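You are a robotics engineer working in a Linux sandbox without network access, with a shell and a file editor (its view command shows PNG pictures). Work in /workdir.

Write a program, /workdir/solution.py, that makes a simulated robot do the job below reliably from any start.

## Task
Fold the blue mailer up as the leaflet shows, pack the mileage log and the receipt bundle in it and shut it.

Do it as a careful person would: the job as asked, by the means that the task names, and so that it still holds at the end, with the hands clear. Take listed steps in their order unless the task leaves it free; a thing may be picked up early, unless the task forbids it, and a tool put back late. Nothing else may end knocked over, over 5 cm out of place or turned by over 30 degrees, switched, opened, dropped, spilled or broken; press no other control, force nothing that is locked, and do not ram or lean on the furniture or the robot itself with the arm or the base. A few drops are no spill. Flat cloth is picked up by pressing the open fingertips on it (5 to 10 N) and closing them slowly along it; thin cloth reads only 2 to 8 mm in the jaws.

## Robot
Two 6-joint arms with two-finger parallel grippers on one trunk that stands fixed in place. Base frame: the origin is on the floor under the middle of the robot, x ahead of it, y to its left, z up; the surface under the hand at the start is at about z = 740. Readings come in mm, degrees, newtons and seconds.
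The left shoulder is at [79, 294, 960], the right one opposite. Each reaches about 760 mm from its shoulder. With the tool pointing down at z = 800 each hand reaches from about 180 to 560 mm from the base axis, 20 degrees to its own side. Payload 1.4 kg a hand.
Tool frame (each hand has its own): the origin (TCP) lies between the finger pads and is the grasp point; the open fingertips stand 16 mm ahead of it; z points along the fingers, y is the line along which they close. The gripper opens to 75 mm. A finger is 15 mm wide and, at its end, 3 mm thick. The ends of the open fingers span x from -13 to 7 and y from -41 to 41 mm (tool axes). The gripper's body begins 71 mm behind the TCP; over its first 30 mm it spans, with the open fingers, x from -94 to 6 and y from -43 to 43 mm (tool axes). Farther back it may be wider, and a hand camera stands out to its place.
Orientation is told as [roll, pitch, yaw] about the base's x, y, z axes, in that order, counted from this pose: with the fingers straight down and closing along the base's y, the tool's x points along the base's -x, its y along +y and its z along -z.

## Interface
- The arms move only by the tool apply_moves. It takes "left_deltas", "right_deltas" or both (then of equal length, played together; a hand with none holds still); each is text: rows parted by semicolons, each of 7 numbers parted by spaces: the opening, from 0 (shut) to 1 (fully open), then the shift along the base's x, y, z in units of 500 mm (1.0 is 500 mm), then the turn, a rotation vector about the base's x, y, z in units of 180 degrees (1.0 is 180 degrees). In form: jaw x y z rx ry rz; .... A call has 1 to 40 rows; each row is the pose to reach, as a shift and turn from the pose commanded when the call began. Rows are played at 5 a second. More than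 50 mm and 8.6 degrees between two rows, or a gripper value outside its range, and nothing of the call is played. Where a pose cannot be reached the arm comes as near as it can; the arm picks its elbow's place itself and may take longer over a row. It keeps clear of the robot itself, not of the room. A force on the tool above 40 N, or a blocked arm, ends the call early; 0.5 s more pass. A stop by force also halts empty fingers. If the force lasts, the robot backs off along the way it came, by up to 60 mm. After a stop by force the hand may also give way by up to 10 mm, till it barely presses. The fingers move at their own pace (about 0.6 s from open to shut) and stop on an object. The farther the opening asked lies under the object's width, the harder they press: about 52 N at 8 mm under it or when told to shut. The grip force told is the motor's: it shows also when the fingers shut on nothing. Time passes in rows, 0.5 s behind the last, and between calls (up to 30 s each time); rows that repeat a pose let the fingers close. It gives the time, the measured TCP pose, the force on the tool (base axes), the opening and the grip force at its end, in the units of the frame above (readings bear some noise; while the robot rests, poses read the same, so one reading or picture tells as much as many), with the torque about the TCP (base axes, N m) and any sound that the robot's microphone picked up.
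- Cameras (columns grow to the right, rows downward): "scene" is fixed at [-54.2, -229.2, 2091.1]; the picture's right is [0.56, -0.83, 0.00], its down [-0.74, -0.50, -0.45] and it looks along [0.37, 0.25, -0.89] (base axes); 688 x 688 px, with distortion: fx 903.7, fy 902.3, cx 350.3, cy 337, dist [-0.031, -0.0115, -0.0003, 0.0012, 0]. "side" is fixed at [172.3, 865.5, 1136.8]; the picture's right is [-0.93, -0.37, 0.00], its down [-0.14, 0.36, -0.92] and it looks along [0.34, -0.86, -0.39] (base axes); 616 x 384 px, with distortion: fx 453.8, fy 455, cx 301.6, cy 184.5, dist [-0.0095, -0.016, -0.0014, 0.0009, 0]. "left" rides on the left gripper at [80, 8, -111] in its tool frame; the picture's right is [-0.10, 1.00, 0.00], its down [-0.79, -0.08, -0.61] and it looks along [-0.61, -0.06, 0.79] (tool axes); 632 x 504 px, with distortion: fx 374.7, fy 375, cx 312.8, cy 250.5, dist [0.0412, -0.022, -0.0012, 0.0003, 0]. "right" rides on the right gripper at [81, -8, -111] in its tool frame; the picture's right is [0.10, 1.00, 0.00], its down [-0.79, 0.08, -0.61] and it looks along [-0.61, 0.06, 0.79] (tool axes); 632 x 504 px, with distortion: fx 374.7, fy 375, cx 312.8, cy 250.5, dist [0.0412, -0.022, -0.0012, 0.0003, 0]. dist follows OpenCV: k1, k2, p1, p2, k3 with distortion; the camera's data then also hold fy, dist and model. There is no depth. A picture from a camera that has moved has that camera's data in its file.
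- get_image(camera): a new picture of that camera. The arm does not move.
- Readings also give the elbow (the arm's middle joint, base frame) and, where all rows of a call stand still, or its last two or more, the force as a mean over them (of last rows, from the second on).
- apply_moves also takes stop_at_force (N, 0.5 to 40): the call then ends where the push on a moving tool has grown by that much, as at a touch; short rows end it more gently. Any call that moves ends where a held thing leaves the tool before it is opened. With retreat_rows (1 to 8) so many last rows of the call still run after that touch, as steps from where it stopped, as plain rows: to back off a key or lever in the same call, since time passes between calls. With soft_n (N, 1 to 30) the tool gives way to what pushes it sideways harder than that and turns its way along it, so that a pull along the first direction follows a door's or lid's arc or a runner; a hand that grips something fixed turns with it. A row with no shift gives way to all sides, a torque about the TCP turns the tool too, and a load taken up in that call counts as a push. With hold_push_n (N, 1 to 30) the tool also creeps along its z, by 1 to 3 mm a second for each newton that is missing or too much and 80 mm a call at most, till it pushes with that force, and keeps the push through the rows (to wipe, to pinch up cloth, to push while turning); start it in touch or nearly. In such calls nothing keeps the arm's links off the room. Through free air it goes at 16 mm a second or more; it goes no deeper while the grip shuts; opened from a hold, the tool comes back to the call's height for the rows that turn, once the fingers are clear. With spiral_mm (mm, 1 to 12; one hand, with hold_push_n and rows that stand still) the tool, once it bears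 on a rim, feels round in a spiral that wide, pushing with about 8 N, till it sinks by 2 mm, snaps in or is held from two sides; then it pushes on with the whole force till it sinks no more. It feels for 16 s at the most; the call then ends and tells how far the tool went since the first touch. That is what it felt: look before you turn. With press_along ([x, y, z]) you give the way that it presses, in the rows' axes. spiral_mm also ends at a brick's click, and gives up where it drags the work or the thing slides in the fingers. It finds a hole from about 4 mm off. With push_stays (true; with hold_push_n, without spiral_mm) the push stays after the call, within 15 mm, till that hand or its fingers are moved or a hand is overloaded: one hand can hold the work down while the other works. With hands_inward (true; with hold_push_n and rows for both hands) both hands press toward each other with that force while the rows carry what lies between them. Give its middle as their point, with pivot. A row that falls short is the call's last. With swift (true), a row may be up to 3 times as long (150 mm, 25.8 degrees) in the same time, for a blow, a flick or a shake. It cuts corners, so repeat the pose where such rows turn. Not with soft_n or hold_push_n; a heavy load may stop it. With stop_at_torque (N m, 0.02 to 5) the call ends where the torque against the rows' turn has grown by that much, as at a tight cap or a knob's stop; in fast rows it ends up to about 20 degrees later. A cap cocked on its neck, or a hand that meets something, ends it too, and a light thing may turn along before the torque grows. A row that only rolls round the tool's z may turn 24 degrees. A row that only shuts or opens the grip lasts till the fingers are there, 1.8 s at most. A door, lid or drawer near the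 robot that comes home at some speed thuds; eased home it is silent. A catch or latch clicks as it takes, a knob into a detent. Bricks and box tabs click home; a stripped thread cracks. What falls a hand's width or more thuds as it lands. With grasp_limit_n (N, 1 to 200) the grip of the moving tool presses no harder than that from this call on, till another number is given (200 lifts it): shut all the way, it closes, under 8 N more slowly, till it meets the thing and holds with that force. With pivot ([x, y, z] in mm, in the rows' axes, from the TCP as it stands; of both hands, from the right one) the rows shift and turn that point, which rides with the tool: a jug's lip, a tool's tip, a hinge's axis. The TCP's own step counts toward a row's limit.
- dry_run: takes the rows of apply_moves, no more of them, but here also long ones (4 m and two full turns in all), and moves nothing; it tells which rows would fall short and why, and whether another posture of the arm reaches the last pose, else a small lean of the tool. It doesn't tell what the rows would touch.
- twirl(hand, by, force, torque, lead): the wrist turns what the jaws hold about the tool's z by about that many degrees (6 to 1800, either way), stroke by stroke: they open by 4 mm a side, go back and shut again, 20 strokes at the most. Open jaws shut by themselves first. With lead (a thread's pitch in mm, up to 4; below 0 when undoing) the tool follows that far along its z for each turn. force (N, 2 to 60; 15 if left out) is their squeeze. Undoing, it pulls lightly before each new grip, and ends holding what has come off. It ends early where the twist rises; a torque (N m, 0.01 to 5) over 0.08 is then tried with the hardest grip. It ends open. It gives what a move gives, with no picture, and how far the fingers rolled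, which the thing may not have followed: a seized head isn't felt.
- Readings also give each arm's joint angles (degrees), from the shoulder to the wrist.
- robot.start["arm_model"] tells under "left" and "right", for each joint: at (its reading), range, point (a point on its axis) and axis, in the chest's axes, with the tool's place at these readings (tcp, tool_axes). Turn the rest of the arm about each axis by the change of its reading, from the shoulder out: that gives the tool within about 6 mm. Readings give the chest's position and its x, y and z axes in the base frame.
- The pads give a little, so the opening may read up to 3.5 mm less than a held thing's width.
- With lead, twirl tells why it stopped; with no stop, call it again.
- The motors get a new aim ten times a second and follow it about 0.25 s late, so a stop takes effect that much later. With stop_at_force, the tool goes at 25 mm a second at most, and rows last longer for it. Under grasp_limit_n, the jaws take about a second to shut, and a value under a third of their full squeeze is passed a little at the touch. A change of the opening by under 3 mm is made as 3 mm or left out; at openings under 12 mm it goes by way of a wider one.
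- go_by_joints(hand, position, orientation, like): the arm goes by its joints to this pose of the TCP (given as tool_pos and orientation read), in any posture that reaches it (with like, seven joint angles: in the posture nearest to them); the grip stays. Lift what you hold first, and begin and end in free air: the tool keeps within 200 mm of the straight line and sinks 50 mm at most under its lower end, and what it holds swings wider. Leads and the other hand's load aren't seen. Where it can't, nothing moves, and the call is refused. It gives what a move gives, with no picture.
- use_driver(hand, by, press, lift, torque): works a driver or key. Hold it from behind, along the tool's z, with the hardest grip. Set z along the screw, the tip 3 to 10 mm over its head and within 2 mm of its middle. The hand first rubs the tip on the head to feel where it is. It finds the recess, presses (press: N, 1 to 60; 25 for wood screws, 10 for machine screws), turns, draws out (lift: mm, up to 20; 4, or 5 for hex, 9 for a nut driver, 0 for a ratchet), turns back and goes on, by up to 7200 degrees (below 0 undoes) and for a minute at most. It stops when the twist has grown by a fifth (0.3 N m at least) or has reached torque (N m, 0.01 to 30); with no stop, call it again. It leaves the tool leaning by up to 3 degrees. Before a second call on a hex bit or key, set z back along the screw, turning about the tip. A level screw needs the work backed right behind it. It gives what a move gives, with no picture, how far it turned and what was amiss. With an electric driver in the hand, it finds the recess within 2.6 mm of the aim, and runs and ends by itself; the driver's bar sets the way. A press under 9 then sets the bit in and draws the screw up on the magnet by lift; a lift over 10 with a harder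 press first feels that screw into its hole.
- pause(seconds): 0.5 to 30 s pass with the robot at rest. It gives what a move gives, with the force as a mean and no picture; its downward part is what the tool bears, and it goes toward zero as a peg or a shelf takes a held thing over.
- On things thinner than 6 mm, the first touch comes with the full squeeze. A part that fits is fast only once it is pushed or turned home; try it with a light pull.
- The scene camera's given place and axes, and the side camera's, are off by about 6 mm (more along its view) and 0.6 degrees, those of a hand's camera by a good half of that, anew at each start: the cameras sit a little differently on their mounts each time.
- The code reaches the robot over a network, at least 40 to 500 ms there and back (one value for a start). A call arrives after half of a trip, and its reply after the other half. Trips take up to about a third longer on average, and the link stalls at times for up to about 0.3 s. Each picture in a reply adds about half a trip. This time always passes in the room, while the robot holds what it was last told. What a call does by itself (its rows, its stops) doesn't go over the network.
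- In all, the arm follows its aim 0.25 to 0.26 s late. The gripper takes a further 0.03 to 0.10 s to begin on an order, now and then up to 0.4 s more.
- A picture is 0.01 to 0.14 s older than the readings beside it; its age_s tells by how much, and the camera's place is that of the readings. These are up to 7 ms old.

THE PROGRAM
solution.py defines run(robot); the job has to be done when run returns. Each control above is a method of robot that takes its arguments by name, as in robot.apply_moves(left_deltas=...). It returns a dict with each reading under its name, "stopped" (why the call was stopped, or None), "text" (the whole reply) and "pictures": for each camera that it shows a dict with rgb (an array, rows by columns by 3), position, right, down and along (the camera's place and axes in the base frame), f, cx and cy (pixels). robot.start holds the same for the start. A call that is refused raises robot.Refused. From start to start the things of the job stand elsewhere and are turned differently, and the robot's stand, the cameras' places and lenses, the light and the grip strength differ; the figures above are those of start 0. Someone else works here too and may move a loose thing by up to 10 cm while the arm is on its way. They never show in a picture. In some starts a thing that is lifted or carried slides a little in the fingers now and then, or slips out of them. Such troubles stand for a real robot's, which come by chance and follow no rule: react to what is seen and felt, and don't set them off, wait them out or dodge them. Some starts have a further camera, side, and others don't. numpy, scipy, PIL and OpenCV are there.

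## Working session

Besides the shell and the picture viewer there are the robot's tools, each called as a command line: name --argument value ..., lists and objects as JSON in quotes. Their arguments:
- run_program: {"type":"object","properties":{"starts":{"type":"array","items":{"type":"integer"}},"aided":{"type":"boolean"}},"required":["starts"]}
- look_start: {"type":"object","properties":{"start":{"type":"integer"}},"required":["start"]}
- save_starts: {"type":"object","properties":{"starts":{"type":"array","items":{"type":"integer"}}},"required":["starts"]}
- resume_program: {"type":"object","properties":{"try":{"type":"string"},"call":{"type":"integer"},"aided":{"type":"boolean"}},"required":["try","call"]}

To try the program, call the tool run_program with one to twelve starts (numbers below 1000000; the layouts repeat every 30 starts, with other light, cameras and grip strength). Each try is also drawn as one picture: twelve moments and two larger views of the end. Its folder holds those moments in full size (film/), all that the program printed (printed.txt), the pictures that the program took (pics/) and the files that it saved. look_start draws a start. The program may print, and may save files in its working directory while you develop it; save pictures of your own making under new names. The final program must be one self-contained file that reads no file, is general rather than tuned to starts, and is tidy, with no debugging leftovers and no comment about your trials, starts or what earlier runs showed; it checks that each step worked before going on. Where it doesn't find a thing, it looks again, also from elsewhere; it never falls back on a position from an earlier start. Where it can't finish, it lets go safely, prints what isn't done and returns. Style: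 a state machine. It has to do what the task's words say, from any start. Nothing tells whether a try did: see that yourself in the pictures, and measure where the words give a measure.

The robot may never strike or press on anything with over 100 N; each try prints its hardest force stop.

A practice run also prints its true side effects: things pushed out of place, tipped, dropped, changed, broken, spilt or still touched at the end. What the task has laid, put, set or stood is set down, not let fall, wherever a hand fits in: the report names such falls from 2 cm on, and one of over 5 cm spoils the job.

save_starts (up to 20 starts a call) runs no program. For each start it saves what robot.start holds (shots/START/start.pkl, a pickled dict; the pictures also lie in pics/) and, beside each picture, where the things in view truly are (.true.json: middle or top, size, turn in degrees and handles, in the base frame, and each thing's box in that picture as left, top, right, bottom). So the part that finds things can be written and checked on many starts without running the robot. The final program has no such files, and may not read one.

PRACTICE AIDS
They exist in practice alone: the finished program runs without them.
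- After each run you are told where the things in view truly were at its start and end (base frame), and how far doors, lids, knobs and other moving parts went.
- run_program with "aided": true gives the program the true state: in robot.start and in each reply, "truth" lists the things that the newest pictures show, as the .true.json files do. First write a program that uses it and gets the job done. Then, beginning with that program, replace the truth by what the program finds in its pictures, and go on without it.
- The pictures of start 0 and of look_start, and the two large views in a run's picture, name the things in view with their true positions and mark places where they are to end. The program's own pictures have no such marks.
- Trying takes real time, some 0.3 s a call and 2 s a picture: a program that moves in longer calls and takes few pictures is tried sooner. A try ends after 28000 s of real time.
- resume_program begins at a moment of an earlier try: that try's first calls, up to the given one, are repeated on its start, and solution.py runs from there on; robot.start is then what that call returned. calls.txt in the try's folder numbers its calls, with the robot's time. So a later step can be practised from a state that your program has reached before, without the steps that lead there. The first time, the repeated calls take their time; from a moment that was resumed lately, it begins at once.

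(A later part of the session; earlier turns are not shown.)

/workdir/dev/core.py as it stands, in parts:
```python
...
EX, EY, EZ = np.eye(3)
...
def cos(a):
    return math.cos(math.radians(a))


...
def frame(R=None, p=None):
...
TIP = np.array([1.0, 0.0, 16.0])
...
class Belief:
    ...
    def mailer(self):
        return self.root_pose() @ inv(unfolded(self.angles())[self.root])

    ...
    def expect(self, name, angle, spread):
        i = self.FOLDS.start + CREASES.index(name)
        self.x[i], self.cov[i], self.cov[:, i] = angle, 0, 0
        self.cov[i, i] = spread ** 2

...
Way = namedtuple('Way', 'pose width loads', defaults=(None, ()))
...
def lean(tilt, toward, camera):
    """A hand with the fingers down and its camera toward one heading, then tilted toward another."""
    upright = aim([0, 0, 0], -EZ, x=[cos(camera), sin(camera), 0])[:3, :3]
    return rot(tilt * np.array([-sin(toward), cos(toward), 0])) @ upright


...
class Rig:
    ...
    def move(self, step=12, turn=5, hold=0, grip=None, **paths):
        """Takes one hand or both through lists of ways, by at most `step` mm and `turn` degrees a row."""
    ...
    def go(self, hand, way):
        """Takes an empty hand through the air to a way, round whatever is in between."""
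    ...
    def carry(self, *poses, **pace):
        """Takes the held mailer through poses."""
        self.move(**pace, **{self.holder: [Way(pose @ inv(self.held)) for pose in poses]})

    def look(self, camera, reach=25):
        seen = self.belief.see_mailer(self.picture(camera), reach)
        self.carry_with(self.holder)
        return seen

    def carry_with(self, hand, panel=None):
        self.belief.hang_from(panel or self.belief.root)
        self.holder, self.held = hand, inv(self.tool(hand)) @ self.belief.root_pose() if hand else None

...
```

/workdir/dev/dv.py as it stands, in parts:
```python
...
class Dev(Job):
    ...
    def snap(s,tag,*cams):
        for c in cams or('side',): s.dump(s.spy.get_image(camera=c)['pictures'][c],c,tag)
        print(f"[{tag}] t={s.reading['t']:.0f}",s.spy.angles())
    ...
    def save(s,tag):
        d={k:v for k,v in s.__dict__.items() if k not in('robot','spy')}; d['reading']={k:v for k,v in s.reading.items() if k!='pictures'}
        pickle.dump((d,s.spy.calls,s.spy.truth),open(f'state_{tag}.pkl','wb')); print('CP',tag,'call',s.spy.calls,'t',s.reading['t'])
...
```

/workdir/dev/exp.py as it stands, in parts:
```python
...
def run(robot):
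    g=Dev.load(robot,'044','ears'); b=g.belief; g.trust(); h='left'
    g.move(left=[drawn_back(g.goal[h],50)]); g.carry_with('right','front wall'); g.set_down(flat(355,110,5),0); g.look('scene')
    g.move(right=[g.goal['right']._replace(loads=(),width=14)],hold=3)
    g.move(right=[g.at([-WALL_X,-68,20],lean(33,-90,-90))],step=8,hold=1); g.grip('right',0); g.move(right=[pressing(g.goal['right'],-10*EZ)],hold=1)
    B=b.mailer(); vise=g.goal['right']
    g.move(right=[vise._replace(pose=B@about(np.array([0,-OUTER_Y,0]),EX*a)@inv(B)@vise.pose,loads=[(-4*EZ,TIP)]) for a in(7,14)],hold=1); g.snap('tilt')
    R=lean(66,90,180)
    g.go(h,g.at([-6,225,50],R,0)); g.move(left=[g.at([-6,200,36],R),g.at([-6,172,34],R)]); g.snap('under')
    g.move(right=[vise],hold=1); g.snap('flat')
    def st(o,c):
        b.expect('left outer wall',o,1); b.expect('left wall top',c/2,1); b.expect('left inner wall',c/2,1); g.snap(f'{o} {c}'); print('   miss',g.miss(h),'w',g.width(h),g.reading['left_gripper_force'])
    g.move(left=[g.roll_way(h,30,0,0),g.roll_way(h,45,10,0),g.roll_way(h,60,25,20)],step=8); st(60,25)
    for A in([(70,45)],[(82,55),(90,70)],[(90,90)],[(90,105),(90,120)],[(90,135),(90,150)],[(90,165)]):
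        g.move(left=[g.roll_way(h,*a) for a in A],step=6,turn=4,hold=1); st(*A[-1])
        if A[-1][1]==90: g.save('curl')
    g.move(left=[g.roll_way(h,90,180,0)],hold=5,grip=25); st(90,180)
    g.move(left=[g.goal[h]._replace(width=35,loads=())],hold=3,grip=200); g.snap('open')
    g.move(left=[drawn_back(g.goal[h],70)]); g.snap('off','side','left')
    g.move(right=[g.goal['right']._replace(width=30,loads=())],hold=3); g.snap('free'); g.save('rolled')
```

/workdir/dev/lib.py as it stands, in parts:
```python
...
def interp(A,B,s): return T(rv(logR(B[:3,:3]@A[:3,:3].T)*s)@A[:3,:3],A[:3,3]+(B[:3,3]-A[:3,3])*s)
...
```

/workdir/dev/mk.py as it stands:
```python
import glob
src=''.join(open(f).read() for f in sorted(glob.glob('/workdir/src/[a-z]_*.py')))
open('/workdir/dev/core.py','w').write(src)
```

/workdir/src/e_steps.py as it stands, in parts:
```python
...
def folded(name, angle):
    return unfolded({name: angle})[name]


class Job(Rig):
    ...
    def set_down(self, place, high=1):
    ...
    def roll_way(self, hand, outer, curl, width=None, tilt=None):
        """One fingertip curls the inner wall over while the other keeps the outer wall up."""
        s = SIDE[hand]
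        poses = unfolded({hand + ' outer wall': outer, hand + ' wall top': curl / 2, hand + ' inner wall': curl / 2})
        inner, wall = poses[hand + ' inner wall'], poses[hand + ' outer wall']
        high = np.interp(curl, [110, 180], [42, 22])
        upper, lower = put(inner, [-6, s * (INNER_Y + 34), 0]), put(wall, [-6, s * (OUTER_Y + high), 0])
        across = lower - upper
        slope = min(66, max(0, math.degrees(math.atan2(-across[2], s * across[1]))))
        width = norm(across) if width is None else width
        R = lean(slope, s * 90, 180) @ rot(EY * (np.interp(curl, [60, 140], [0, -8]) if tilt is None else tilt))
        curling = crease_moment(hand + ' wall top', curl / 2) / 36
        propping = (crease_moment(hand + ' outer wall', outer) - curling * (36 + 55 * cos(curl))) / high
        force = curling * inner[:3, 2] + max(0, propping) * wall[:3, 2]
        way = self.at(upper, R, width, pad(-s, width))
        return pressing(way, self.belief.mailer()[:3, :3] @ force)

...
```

resume_program --try "044_start27" --call 119 --aided true

```text
start 27: the program ran to its end; ended at 273 s after 38 calls; force stops 0; side effects: none; picture: runs/045_start27/film.png
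truly, at the start (base frame, mm): blue mailer middle [377.0, 93.0, 741.0], turned -98.0 degrees; mileage log middle [536.0, -284.0, 752.0], turned -127.0 degrees; blue mailer inside top [381.0, 93.0, 743.0], turned -98.0 degrees; receipt bundle middle [461.0, -219.0, 752.0], turned -136.0 degrees; blue mailer front wall middle [304.0, 103.0, 741.0], turned to 0.0 degrees (shut 90.0, open 0.0); blue mailer right front ear middle [292.0, 4.0, 741.0], turned to -0.0 degrees (shut 90.0, open 0.0); blue mailer right outer wall middle [362.0, -17.0, 741.0], turned to -0.0 degrees (shut 90.0, open 0.0); blue mailer left front ear middle [319.0, 202.0, 741.0], turned to -0.0 degrees (shut 90.0, open 0.0); blue mailer back wall middle [451.0, 83.0, 741.0], turned to -0.0 degrees (shut 90.0, open 0.0); blue mailer left outer wall middle [392.0, 203.0, 741.0], turned to -0.0 degrees (shut 90.0, open 0.0); blue mailer right wall top middle [358.0, -47.0, 741.0], turned to -0.0 degrees (shut 90.0, open 0.0); blue mailer right back ear middle [436.0, -15.0, 741.0], turned to 0.0 degrees (shut 90.0, open 0.0); blue mailer left wall top middle [396.0, 234.0, 741.0], turned to -0.0 degrees (shut 90.0, open 0.0); blue mailer right inner wall middle [354.0, -77.0, 741.0], turned to -0.0 degrees (shut 90.0, open 0.0); blue mailer left back ear middle [462.0, 183.0, 741.0], turned to 0.0 degrees (shut 90.0, open 0.0); blue mailer left inner wall middle [400.0, 264.0, 741.0], turned to -0.0 degrees (shut 90.0, open 0.0)
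truly, at the end (base frame, mm): blue mailer middle [370.0, 84.0, 741.0], turned -85.0 degrees; mileage log middle [536.0, -284.0, 752.0], turned -127.0 degrees; blue mailer inside top [374.0, 85.0, 743.0], turned -85.0 degrees; receipt bundle middle [461.0, -219.0, 752.0], turned -136.0 degrees; blue mailer front wall middle [314.0, 79.0, 767.0], turned to 68.7 degrees (shut 90.0, open 0.0); blue mailer right front ear middle [323.0, -20.0, 766.0], turned to 0.0 degrees (shut 90.0, open 0.0); blue mailer left front ear middle [323.0, 168.0, 772.0], turned to 68.4 degrees (shut 90.0, open 0.0); blue mailer right outer wall middle [380.0, -26.0, 742.0], turned to 0.5 degrees (shut 90.0, open 0.0); blue mailer left back ear middle [403.0, 176.0, 773.0], turned to 66.8 degrees (shut 90.0, open 0.0); blue mailer left outer wall middle [360.0, 195.0, 742.0], turned to 0.4 degrees (shut 90.0, open 0.0); blue mailer left wall top middle [357.0, 226.0, 742.0], turned to 1.2 degrees (shut 90.0, open 0.0); blue mailer right wall top middle [382.0, -57.0, 742.0], turned to 1.2 degrees (shut 90.0, open 0.0); blue mailer left lid wing middle [451.0, 184.0, 831.0], turned to -0.0 degrees (shut 90.0, open 0.0); blue mailer left inner wall middle [354.0, 256.0, 743.0], turned to 1.0 degrees (shut 90.0, open 0.0); blue mailer back wall middle [428.0, 90.0, 766.0], turned to 64.3 degrees (shut 90.0, open 0.0); blue mailer right back ear middle [438.0, -10.0, 764.0], turned to -6.3 degrees (shut 90.0, open 0.0)
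truly, parts that move: blue mailer front wall turns from 90 (shut) to 0 (open) degrees: 0 at the start, 0 to 133.6 on the way, 68.7 at the end; blue mailer right front ear turns from 90 (shut) to 0 (open) degrees: -0 at the start, -0 to -0 on the way, 0 at the end; blue mailer right outer wall turns from 90 (shut) to 0 (open) degrees: -0 at the start, -0.3 to 3.5 on the way, 0.5 at the end; blue mailer left front ear turns from 90 (shut) to 0 (open) degrees: -0 at the start, -1.2 to 146.8 on the way, 68.4 at the end; blue mailer back wall turns from 90 (shut) to 0 (open) degrees: -0 at the start, -0 to 82.1 on the way, 64.3 at the end; blue mailer left outer wall turns from 90 (shut) to 0 (open) degrees: -0 at the start, -2.8 to 1.2 on the way, 0.4 at the end; blue mailer right wall top turns from 90 (shut) to 0 (open) degrees: -0 at the start, -0 to 5.1 on the way, 1.2 at the end; blue mailer right back ear turns from 90 (shut) to 0 (open) degrees: 0 at the start, -7.7 to 0 on the way, -6.3 at the end
```

```bash
cd /workdir; ./lg | cut -c1-230; python3 dev/sheet.py -c side,left -n 4 -w 400
```

```text
/workdir/runs/045_start27
  look 45 scene 244/249 at [356.4 114.6 741.5] 6 tilt 0 fw=91 bw=63 lfe=76 lbe=72 rbe=-6 | TRUE box [362.0, 114.0, 742.0] 5 tilt 0 fw=89 bw=63 l=-1 lfe=76 rbe=-6 row=1
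[tilt] t=244 box [363.0, 89.0, 759.0] 5 tilt 9 fw=90 bw=64 lfe=76 rbe=-6 row=4 rwt=5
[under] t=248 box [363.0, 89.0, 759.0] 5 tilt 9 fw=90 bw=64 lfe=76 lbe=72 rbe=-6 row=4 rwt=5
[flat] t=250 box [364.0, 84.0, 741.0] 5 tilt 0 fw=91 bw=64 lfe=76 lbe=72 lwt=1 liw=1 rbe=-6 rwt=1
[60 25] t=253 box [364.0, 84.0, 741.0] 5 tilt 0 fw=91 bw=64 lfe=76 lbe=72 lwt=1 liw=1 rbe=-6 rwt=1
   miss [ 1.4  2.2 -1.6] w 20.0 0.0
[70 45] t=255 box [364.0, 84.0, 741.0] 5 tilt 0 fw=91 bw=64 lfe=76 lbe=72 lwt=1 liw=1 rbe=-6 rwt=1
   miss [1.1 0.7 0.1] w 52.1 0.1
[90 70] t=258 box [364.0, 84.0, 741.0] 5 tilt 0 fw=91 bw=64 lfe=76 lbe=72 lwt=1 liw=1 rbe=-6 rwt=1
   miss [1.  0.2 3.3] w 49.1 0.1
[90 90] t=260 box [364.0, 84.0, 741.0] 5 tilt 0 fw=91 bw=64 lfe=76 lbe=72 lwt=1 liw=1 rbe=-6 rwt=1
   miss [3.3 0.7 4.1] w 46.2 0.1
CP curl call 142 t 259.6
[90 120] t=262 box [364.0, 85.0, 741.0] 5 tilt 0 fw=91 bw=64 lfe=76 lbe=72 lwt=1 liw=1 rbe=-6 rwt=1
   miss [0.2 5.1 1.3] w 38.3 0.0
[90 150] t=263 box [364.0, 85.0, 741.0] 5 tilt 0 fw=91 bw=64 lfe=76 lbe=72 lwt=1 liw=1 rbe=-6 rwt=1
   miss [-5.7 14.9 -3.1] w 26.2 0.0
[90 165] t=264 box [364.0, 85.0, 741.0] 5 tilt 0 fw=91 bw=64 lfe=76 lbe=72 lwt=1 liw=1 rbe=-6 rwt=1
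   miss [-9.2 21.3 -4.3] w 19.2 0.0
[90 180] t=266 box [364.0, 85.0, 741.0] 5 tilt 0 fw=91 bw=64 lfe=76 lbe=72 lwt=1 liw=1 rbe=-6 rwt=1
   miss [-14.3  30.4  -5.8] w 0.0 0.0
[open] t=268 box [364.0, 85.0, 741.0] 5 tilt 0 fw=91 bw=64 lfe=76 lbe=67 lwt=1 liw=1 rbe=-6 rwt=1
[off] t=270 box [364.0, 85.0, 741.0] 5 tilt 0 fw=91 bw=64 lfe=68 lbe=67 lwt=1 liw=1 rbe=-6 rwt=1
[free] t=273 box [370.0, 84.0, 741.0] 5 tilt 0 fw=69 bw=64 lfe=68 lbe=67 lwt=1 liw=1 rbe=-6 rwt=1
CP rolled call 157 t 272.8
/workdir/runs/045_start27
```

View /workdir/pics/v.png

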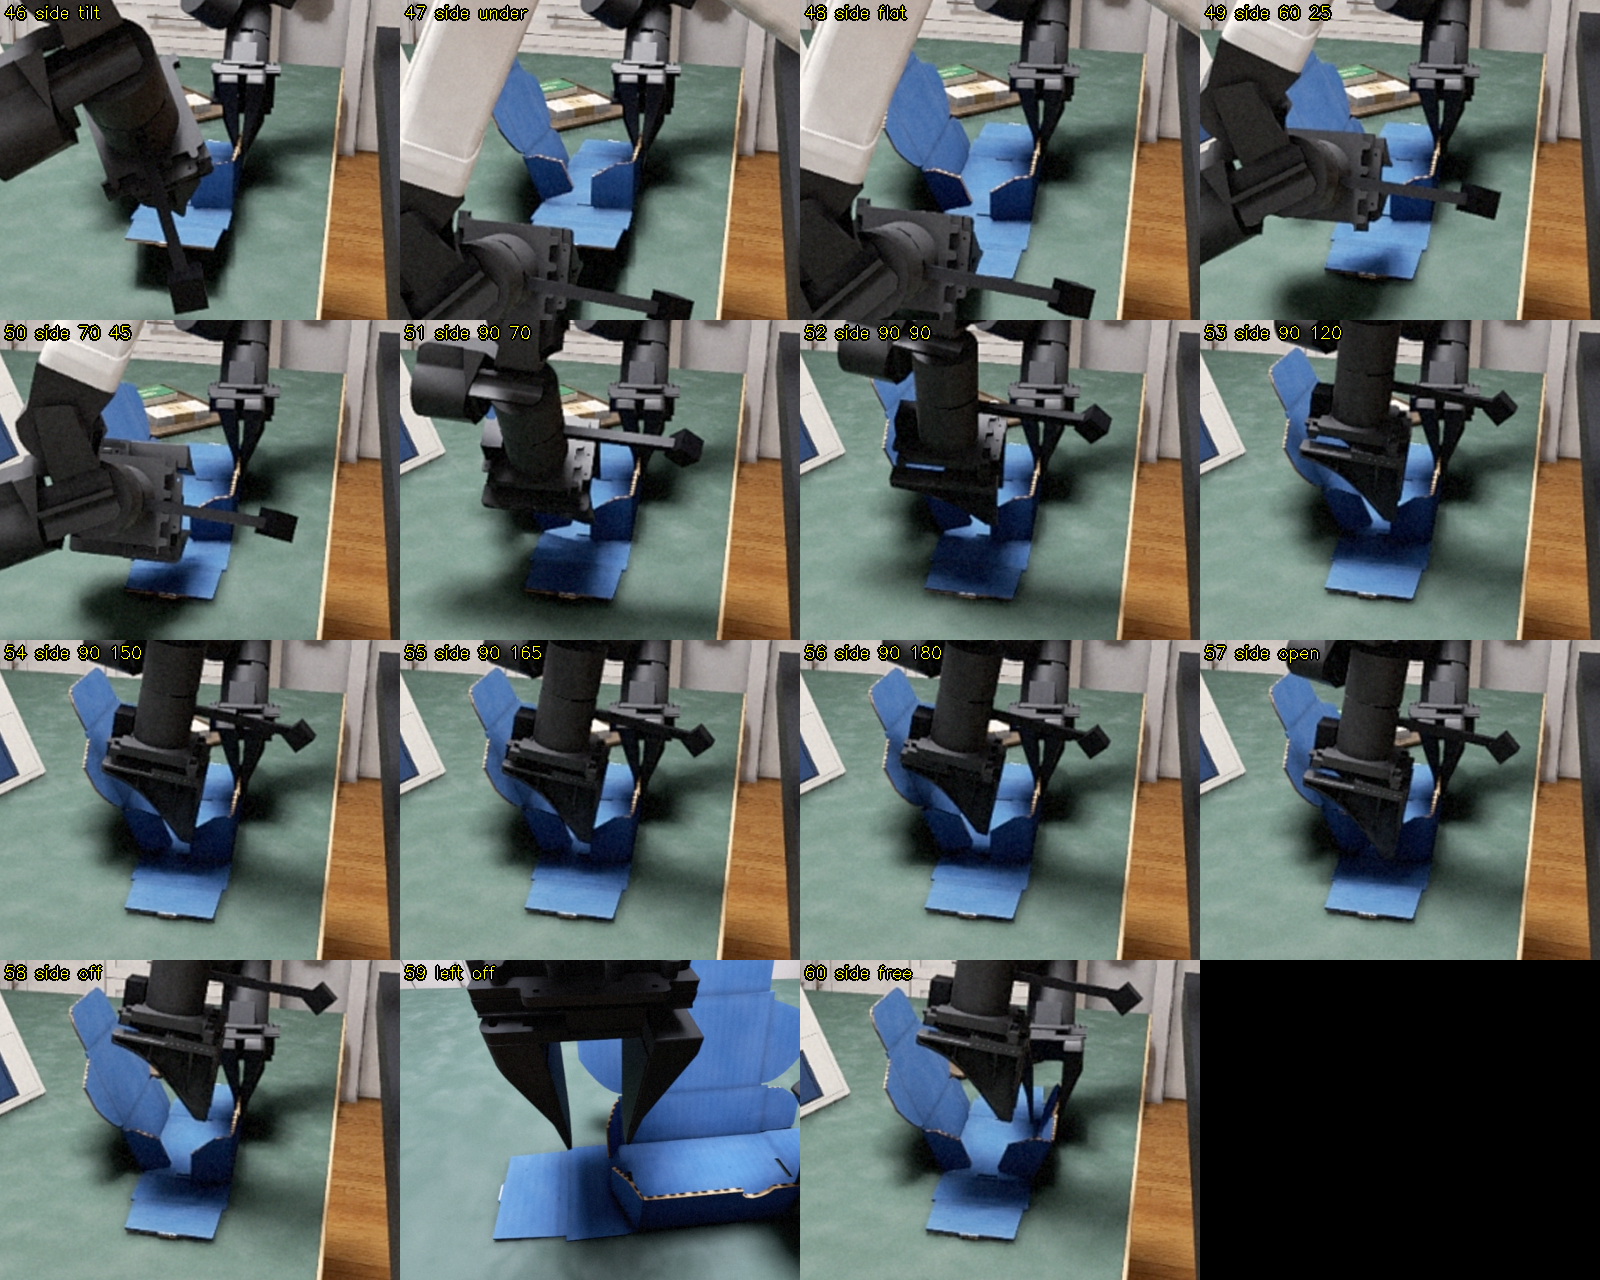

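```bash
cd /workdir/dev; python3 - <<'E'
p='../src/e_steps.py'; s=open(p).read()
s=s.replace("(36 + 55 * cos(curl))) / high","(36 + 55 * cos(curl))) / np.interp(slope, [0, 15], [55, high])")
open(p,'w').write(s)
s=open('exp.py').read()
a=s.index("    B=b.mailer(); vise"); e=s.index("    def st(")
s=s[:a]+"""    g.look('scene'); g.carry_with('right','front wall'); B=b.mailer()
    g.carry(frame(p=20*EZ)@B@folded('front wall',80),frame(p=70*EZ)@B@folded('front wall',62),hold=1); b.expect('front wall',62,6); b.expect('back wall',64,6); g.look('scene'); g.snap('tilt')
    R=lean(66,90,180); W=lambda p:Way(B@frame(R,np.array(p)-R@TIP),0)
    g.go(h,W([-6,235,50])); g.move(left=[W([-6,200,36]),W([-6,172,34])]); g.snap('under')
    g.carry(frame(p=20*EZ)@B@folded('front wall',78)); g.set_down(B,0); g.look('scene'); g.snap('flat'); g.save('under')
"""+s[e:]
open('exp.py','w').write(s)
E
python3 mk.py; python3 fake.py 2>&1 | awk '!/^ t=|miss/' | cut -c1-220 | head -6
```

```text
tilt t=244  L [-16.  217.   35.9] q[-26  25 112  67  48 -95]:   R [-55.2 -68.   17.8] q[ 57  16 131  -7  88 -44]: fw=-2f rfe=-2f gap 179
under t=249  L [ -6. 172. -36.] q[-26  55 102  60  34 -44]:   R [-55.2 -68.   17.8] q[ 57  16 131  -7  88 -44]: fw=-2f rfe=-2f gap 176
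flat t=254  L [ -6. 172.  34.] q[-26  55 102  60  34 -44]:   R [-46.5 -68.   20. ] q[ 46  38 113  16  68 -42]: fw=-2f rfe=-2f gap 166
60 25 t=257  L [ -6.  121.4  80.3] q[-17  42 113  51  28 -29]: liw=-1f  R [-46.5 -68.   20. ] q[ 46  38 113  16  68 -42]: fw=-2f rfe=-2f gap 140
70 45 t=259  L [-6.  99.4 67.7] q[-13  42 116  40  27 -22]: liw=0f  R [-46.5 -68.   20. ] q[ 46  38 113  16  68 -42]: fw=-2f rfe=-2f gap 113
90 70 t=262  L [-6.  66.4 59.3] q[  1  26 126  20  51   8]: lfe=2f low=-0f liw=0f  R [-46.5 -68.   20. ] q[ 46  38 113  16  68 -42]: fw=-2f rfe=-2f gap 76
```

resume_program --try "044_start27" --call 119 --aided true

```text
start 27: the program ran to its end; ended at 278 s after 43 calls; force stops 0; side effects: none; picture: runs/046_start27/film.png
truly, at the start (base frame, mm): blue mailer middle [377.0, 93.0, 741.0], turned -98.0 degrees; mileage log middle [536.0, -284.0, 752.0], turned -127.0 degrees; blue mailer inside top [381.0, 93.0, 743.0], turned -98.0 degrees; receipt bundle middle [461.0, -219.0, 752.0], turned -136.0 degrees; blue mailer front wall middle [304.0, 103.0, 741.0], turned to 0.0 degrees (shut 90.0, open 0.0); blue mailer right front ear middle [292.0, 4.0, 741.0], turned to -0.0 degrees (shut 90.0, open 0.0); blue mailer right outer wall middle [362.0, -17.0, 741.0], turned to -0.0 degrees (shut 90.0, open 0.0); blue mailer left front ear middle [319.0, 202.0, 741.0], turned to -0.0 degrees (shut 90.0, open 0.0); blue mailer back wall middle [451.0, 83.0, 741.0], turned to -0.0 degrees (shut 90.0, open 0.0); blue mailer left outer wall middle [392.0, 203.0, 741.0], turned to -0.0 degrees (shut 90.0, open 0.0); blue mailer right wall top middle [358.0, -47.0, 741.0], turned to -0.0 degrees (shut 90.0, open 0.0);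 blue mailer right back ear middle [436.0, -15.0, 741.0], turned to 0.0 degrees (shut 90.0, open 0.0); blue mailer left wall top middle [396.0, 234.0, 741.0], turned to -0.0 degrees (shut 90.0, open 0.0); blue mailer right inner wall middle [354.0, -77.0, 741.0], turned to -0.0 degrees (shut 90.0, open 0.0); blue mailer left back ear middle [462.0, 183.0, 741.0], turned to 0.0 degrees (shut 90.0, open 0.0); blue mailer left inner wall middle [400.0, 264.0, 741.0], turned to -0.0 degrees (shut 90.0, open 0.0)
truly, at the end (base frame, mm): blue mailer middle [363.0, 93.0, 741.0], turned -84.0 degrees; mileage log middle [536.0, -284.0, 752.0], turned -127.0 degrees; blue mailer inside top [367.0, 93.0, 743.0], turned -84.0 degrees; receipt bundle middle [461.0, -219.0, 752.0], turned -136.0 degrees; blue mailer right front ear middle [319.0, -13.0, 766.0], turned to 0.0 degrees (shut 90.0, open 0.0); blue mailer front wall middle [307.0, 86.0, 767.0], turned to 68.7 degrees (shut 90.0, open 0.0); blue mailer left front ear middle [316.0, 173.0, 773.0], turned to 75.9 degrees (shut 90.0, open 0.0); blue mailer right outer wall middle [376.0, -18.0, 742.0], turned to 0.3 degrees (shut 90.0, open 0.0); blue mailer left inner wall middle [348.0, 225.0, 783.0], turned to 1.3 degrees (shut 90.0, open 0.0); blue mailer left back ear middle [394.0, 183.0, 773.0], turned to 72.2 degrees (shut 90.0, open 0.0); blue mailer right wall top middle [379.0, -48.0, 742.0], turned to -0.0 degrees (shut 90.0, open 0.0); blue mailer left outer wall middle [351.0, 203.0, 746.0], turned to 8.7 degrees (shut 90.0, open 0.0); blue mailer left wall top middle [348.0, 229.0, 753.0], turned to 87.2 degrees (shut 90.0, open 0.0); blue mailer left lid wing middle [442.0, 194.0, 832.0], turned to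 -0.0 degrees (shut 90.0, open 0.0); blue mailer right back ear middle [434.0, 0.0, 764.0], turned to -6.3 degrees (shut 90.0, open 0.0); blue mailer right inner wall middle [383.0, -78.0, 742.0], turned to -0.0 degrees (shut 90.0, open 0.0)
truly, parts that move: blue mailer front wall turns from 90 (shut) to 0 (open) degrees: 0 at the start, 0 to 89.8 on the way, 68.7 at the end; blue mailer right front ear turns from 90 (shut) to 0 (open) degrees: -0 at the start, -0 to -0 on the way, 0 at the end; blue mailer right outer wall turns from 90 (shut) to 0 (open) degrees: -0 at the start, -0 to 1 on the way, 0.3 at the end; blue mailer left front ear turns from 90 (shut) to 0 (open) degrees: -0 at the start, -0 to 94.8 on the way, 75.9 at the end; blue mailer back wall turns from 90 (shut) to 0 (open) degrees: -0 at the start, -0 to 65.1 on the way, 65.1 at the end; blue mailer left outer wall turns from 90 (shut) to 0 (open) degrees: -0 at the start, -0 to 25.3 on the way, 8.7 at the end; blue mailer right wall top turns from 90 (shut) to 0 (open) degrees: -0 at the start, -0 to -0 on the way, -0 at the end; blue mailer right back ear turns from 90 (shut) to 0 (open) degrees: 0 at the start, -6.3 to 0 on the way, -6.3 at the end
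```

```bash
cd /workdir; ./lg | cut -c1-230; python3 dev/sheet.py -c side,left -n 4 -w 400
```

```text
/workdir/runs/046_start27
  look 45 scene 242/247 at [356.5 115.4 741.5] 5 tilt 0 fw=91 bw=63 lfe=76 lbe=72 rbe=-6 | TRUE box [362.0, 114.0, 742.0] 5 tilt 0 fw=89 bw=63 lfe=76 rbe=-6 row=1
  look 46 scene 92/254 at [356.4 115.3 741.5] 6 tilt 0 fw=91 bw=63 lfe=76 lbe=72 rbe=-6 | TRUE box [363.0, 94.0, 741.0] 5 tilt 0 fw=90 bw=64 l=-1 lfe=76 rbe=-6
  look 47 scene 91/289 at [353.4 112.5 799.6] 5 tilt 6 fw=58 bw=57 lfe=76 lbe=72 rbe=-6 | TRUE box [358.0, 91.0, 791.0] 5 tilt 14 fw=48 bw=64 lfe=76 lbe=72 low=1 rbe=-6
[tilt] t=244 box [358.0, 91.0, 791.0] 5 tilt 14 fw=48 bw=64 lfe=76 lbe=72 low=1 rbe=-6
[under] t=250 box [358.0, 91.0, 790.0] 5 tilt 15 fw=48 bw=64 lfe=76 lbe=72 low=1 rbe=-6
  look 50 scene 230/241 at [353.7  98.1 741.5] 7 tilt 0 fw=92 bw=64 lfe=76 lbe=72 rbe=-6 | TRUE box [360.0, 94.0, 742.0] 6 tilt 0 fw=89 bw=64 lfe=76 lbe=72 low=12 lwt=6 liw=6 rbe=-6
[flat] t=254 box [360.0, 94.0, 742.0] 6 tilt 0 fw=89 bw=64 lfe=76 lbe=72 low=12 lwt=6 liw=6 rbe=-6
CP under call 139 t 254.3
[60 25] t=258 box [360.0, 94.0, 741.0] 6 tilt 0 fw=89 bw=64 lfe=77 lbe=72 low=22 lwt=69 liw=11 rbe=-6
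   miss [-0.8 -1.1 -0.2] w 20.0 0.3
[70 45] t=260 box [360.0, 94.0, 741.0] 6 tilt 0 fw=89 bw=64 lfe=76 lbe=72 low=15 lwt=110 liw=10 rbe=-6
   miss [-0.  -1.7 -1.1] w 52.1 0.1
[90 70] t=263 box [360.0, 94.0, 741.0] 6 tilt 0 fw=89 bw=64 lfe=89 lbe=91 low=25 lwt=121 liw=3 rbe=-6
   miss [ -0.7 -11.4  -3. ] w 49.1 0.0
[90 90] t=264 box [360.0, 94.0, 741.0] 6 tilt 0 fw=89 bw=64 lfe=82 lbe=87 low=22 lwt=122 liw=3 rbe=-6
   miss [ -0.4 -11.8  -1.5] w 46.4 1.0
CP curl call 147 t 264.5
[90 120] t=267 box [360.0, 94.0, 741.0] 6 tilt 0 fw=89 bw=65 lfe=89 lbe=88 low=15 lwt=132 liw=7 rbe=-6
   miss [ 2.4 -4.6  1.2] w 37.8 1.0
[90 150] t=268 box [360.0, 94.0, 741.0] 6 tilt 0 fw=89 bw=65 lfe=94 lbe=90 low=8 lwt=144 liw=7 rbe=-6
   miss [ 2.4 -2.7  0.7] w 27.0 0.8
[90 165] t=270 box [360.0, 94.0, 741.0] 6 tilt 0 fw=89 bw=65 lfe=95 lbe=91 low=6 lwt=148 liw=8 rbe=-6
   miss [ 1.6 -0.8 -1.5] w 19.2 0.3
[90 180] t=272 box [360.0, 94.0, 742.0] 6 tilt 0 fw=89 bw=65 lfe=93 lbe=89 lwt=152 liw=8 rbe=-6
   miss [ 1.1  0.4 -3.4] w 2.4 27.0
[open] t=274 box [360.0, 94.0, 741.0] 6 tilt 0 fw=89 bw=65 lfe=91 lbe=87 low=2 lwt=148 liw=6 rbe=-6
[off] t=276 box [360.0, 94.0, 741.0] 6 tilt 0 fw=89 bw=65 lfe=76 lbe=72 low=9 lwt=87 liw=1 rbe=-6
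[free] t=278 box [363.0, 93.0, 741.0] 6 tilt 0 fw=69 lfe=76 lbe=72 low=9 lwt=87 liw=1 rbe=-6
CP rolled call 162 t 278.1
/workdir/runs/046_start27
```

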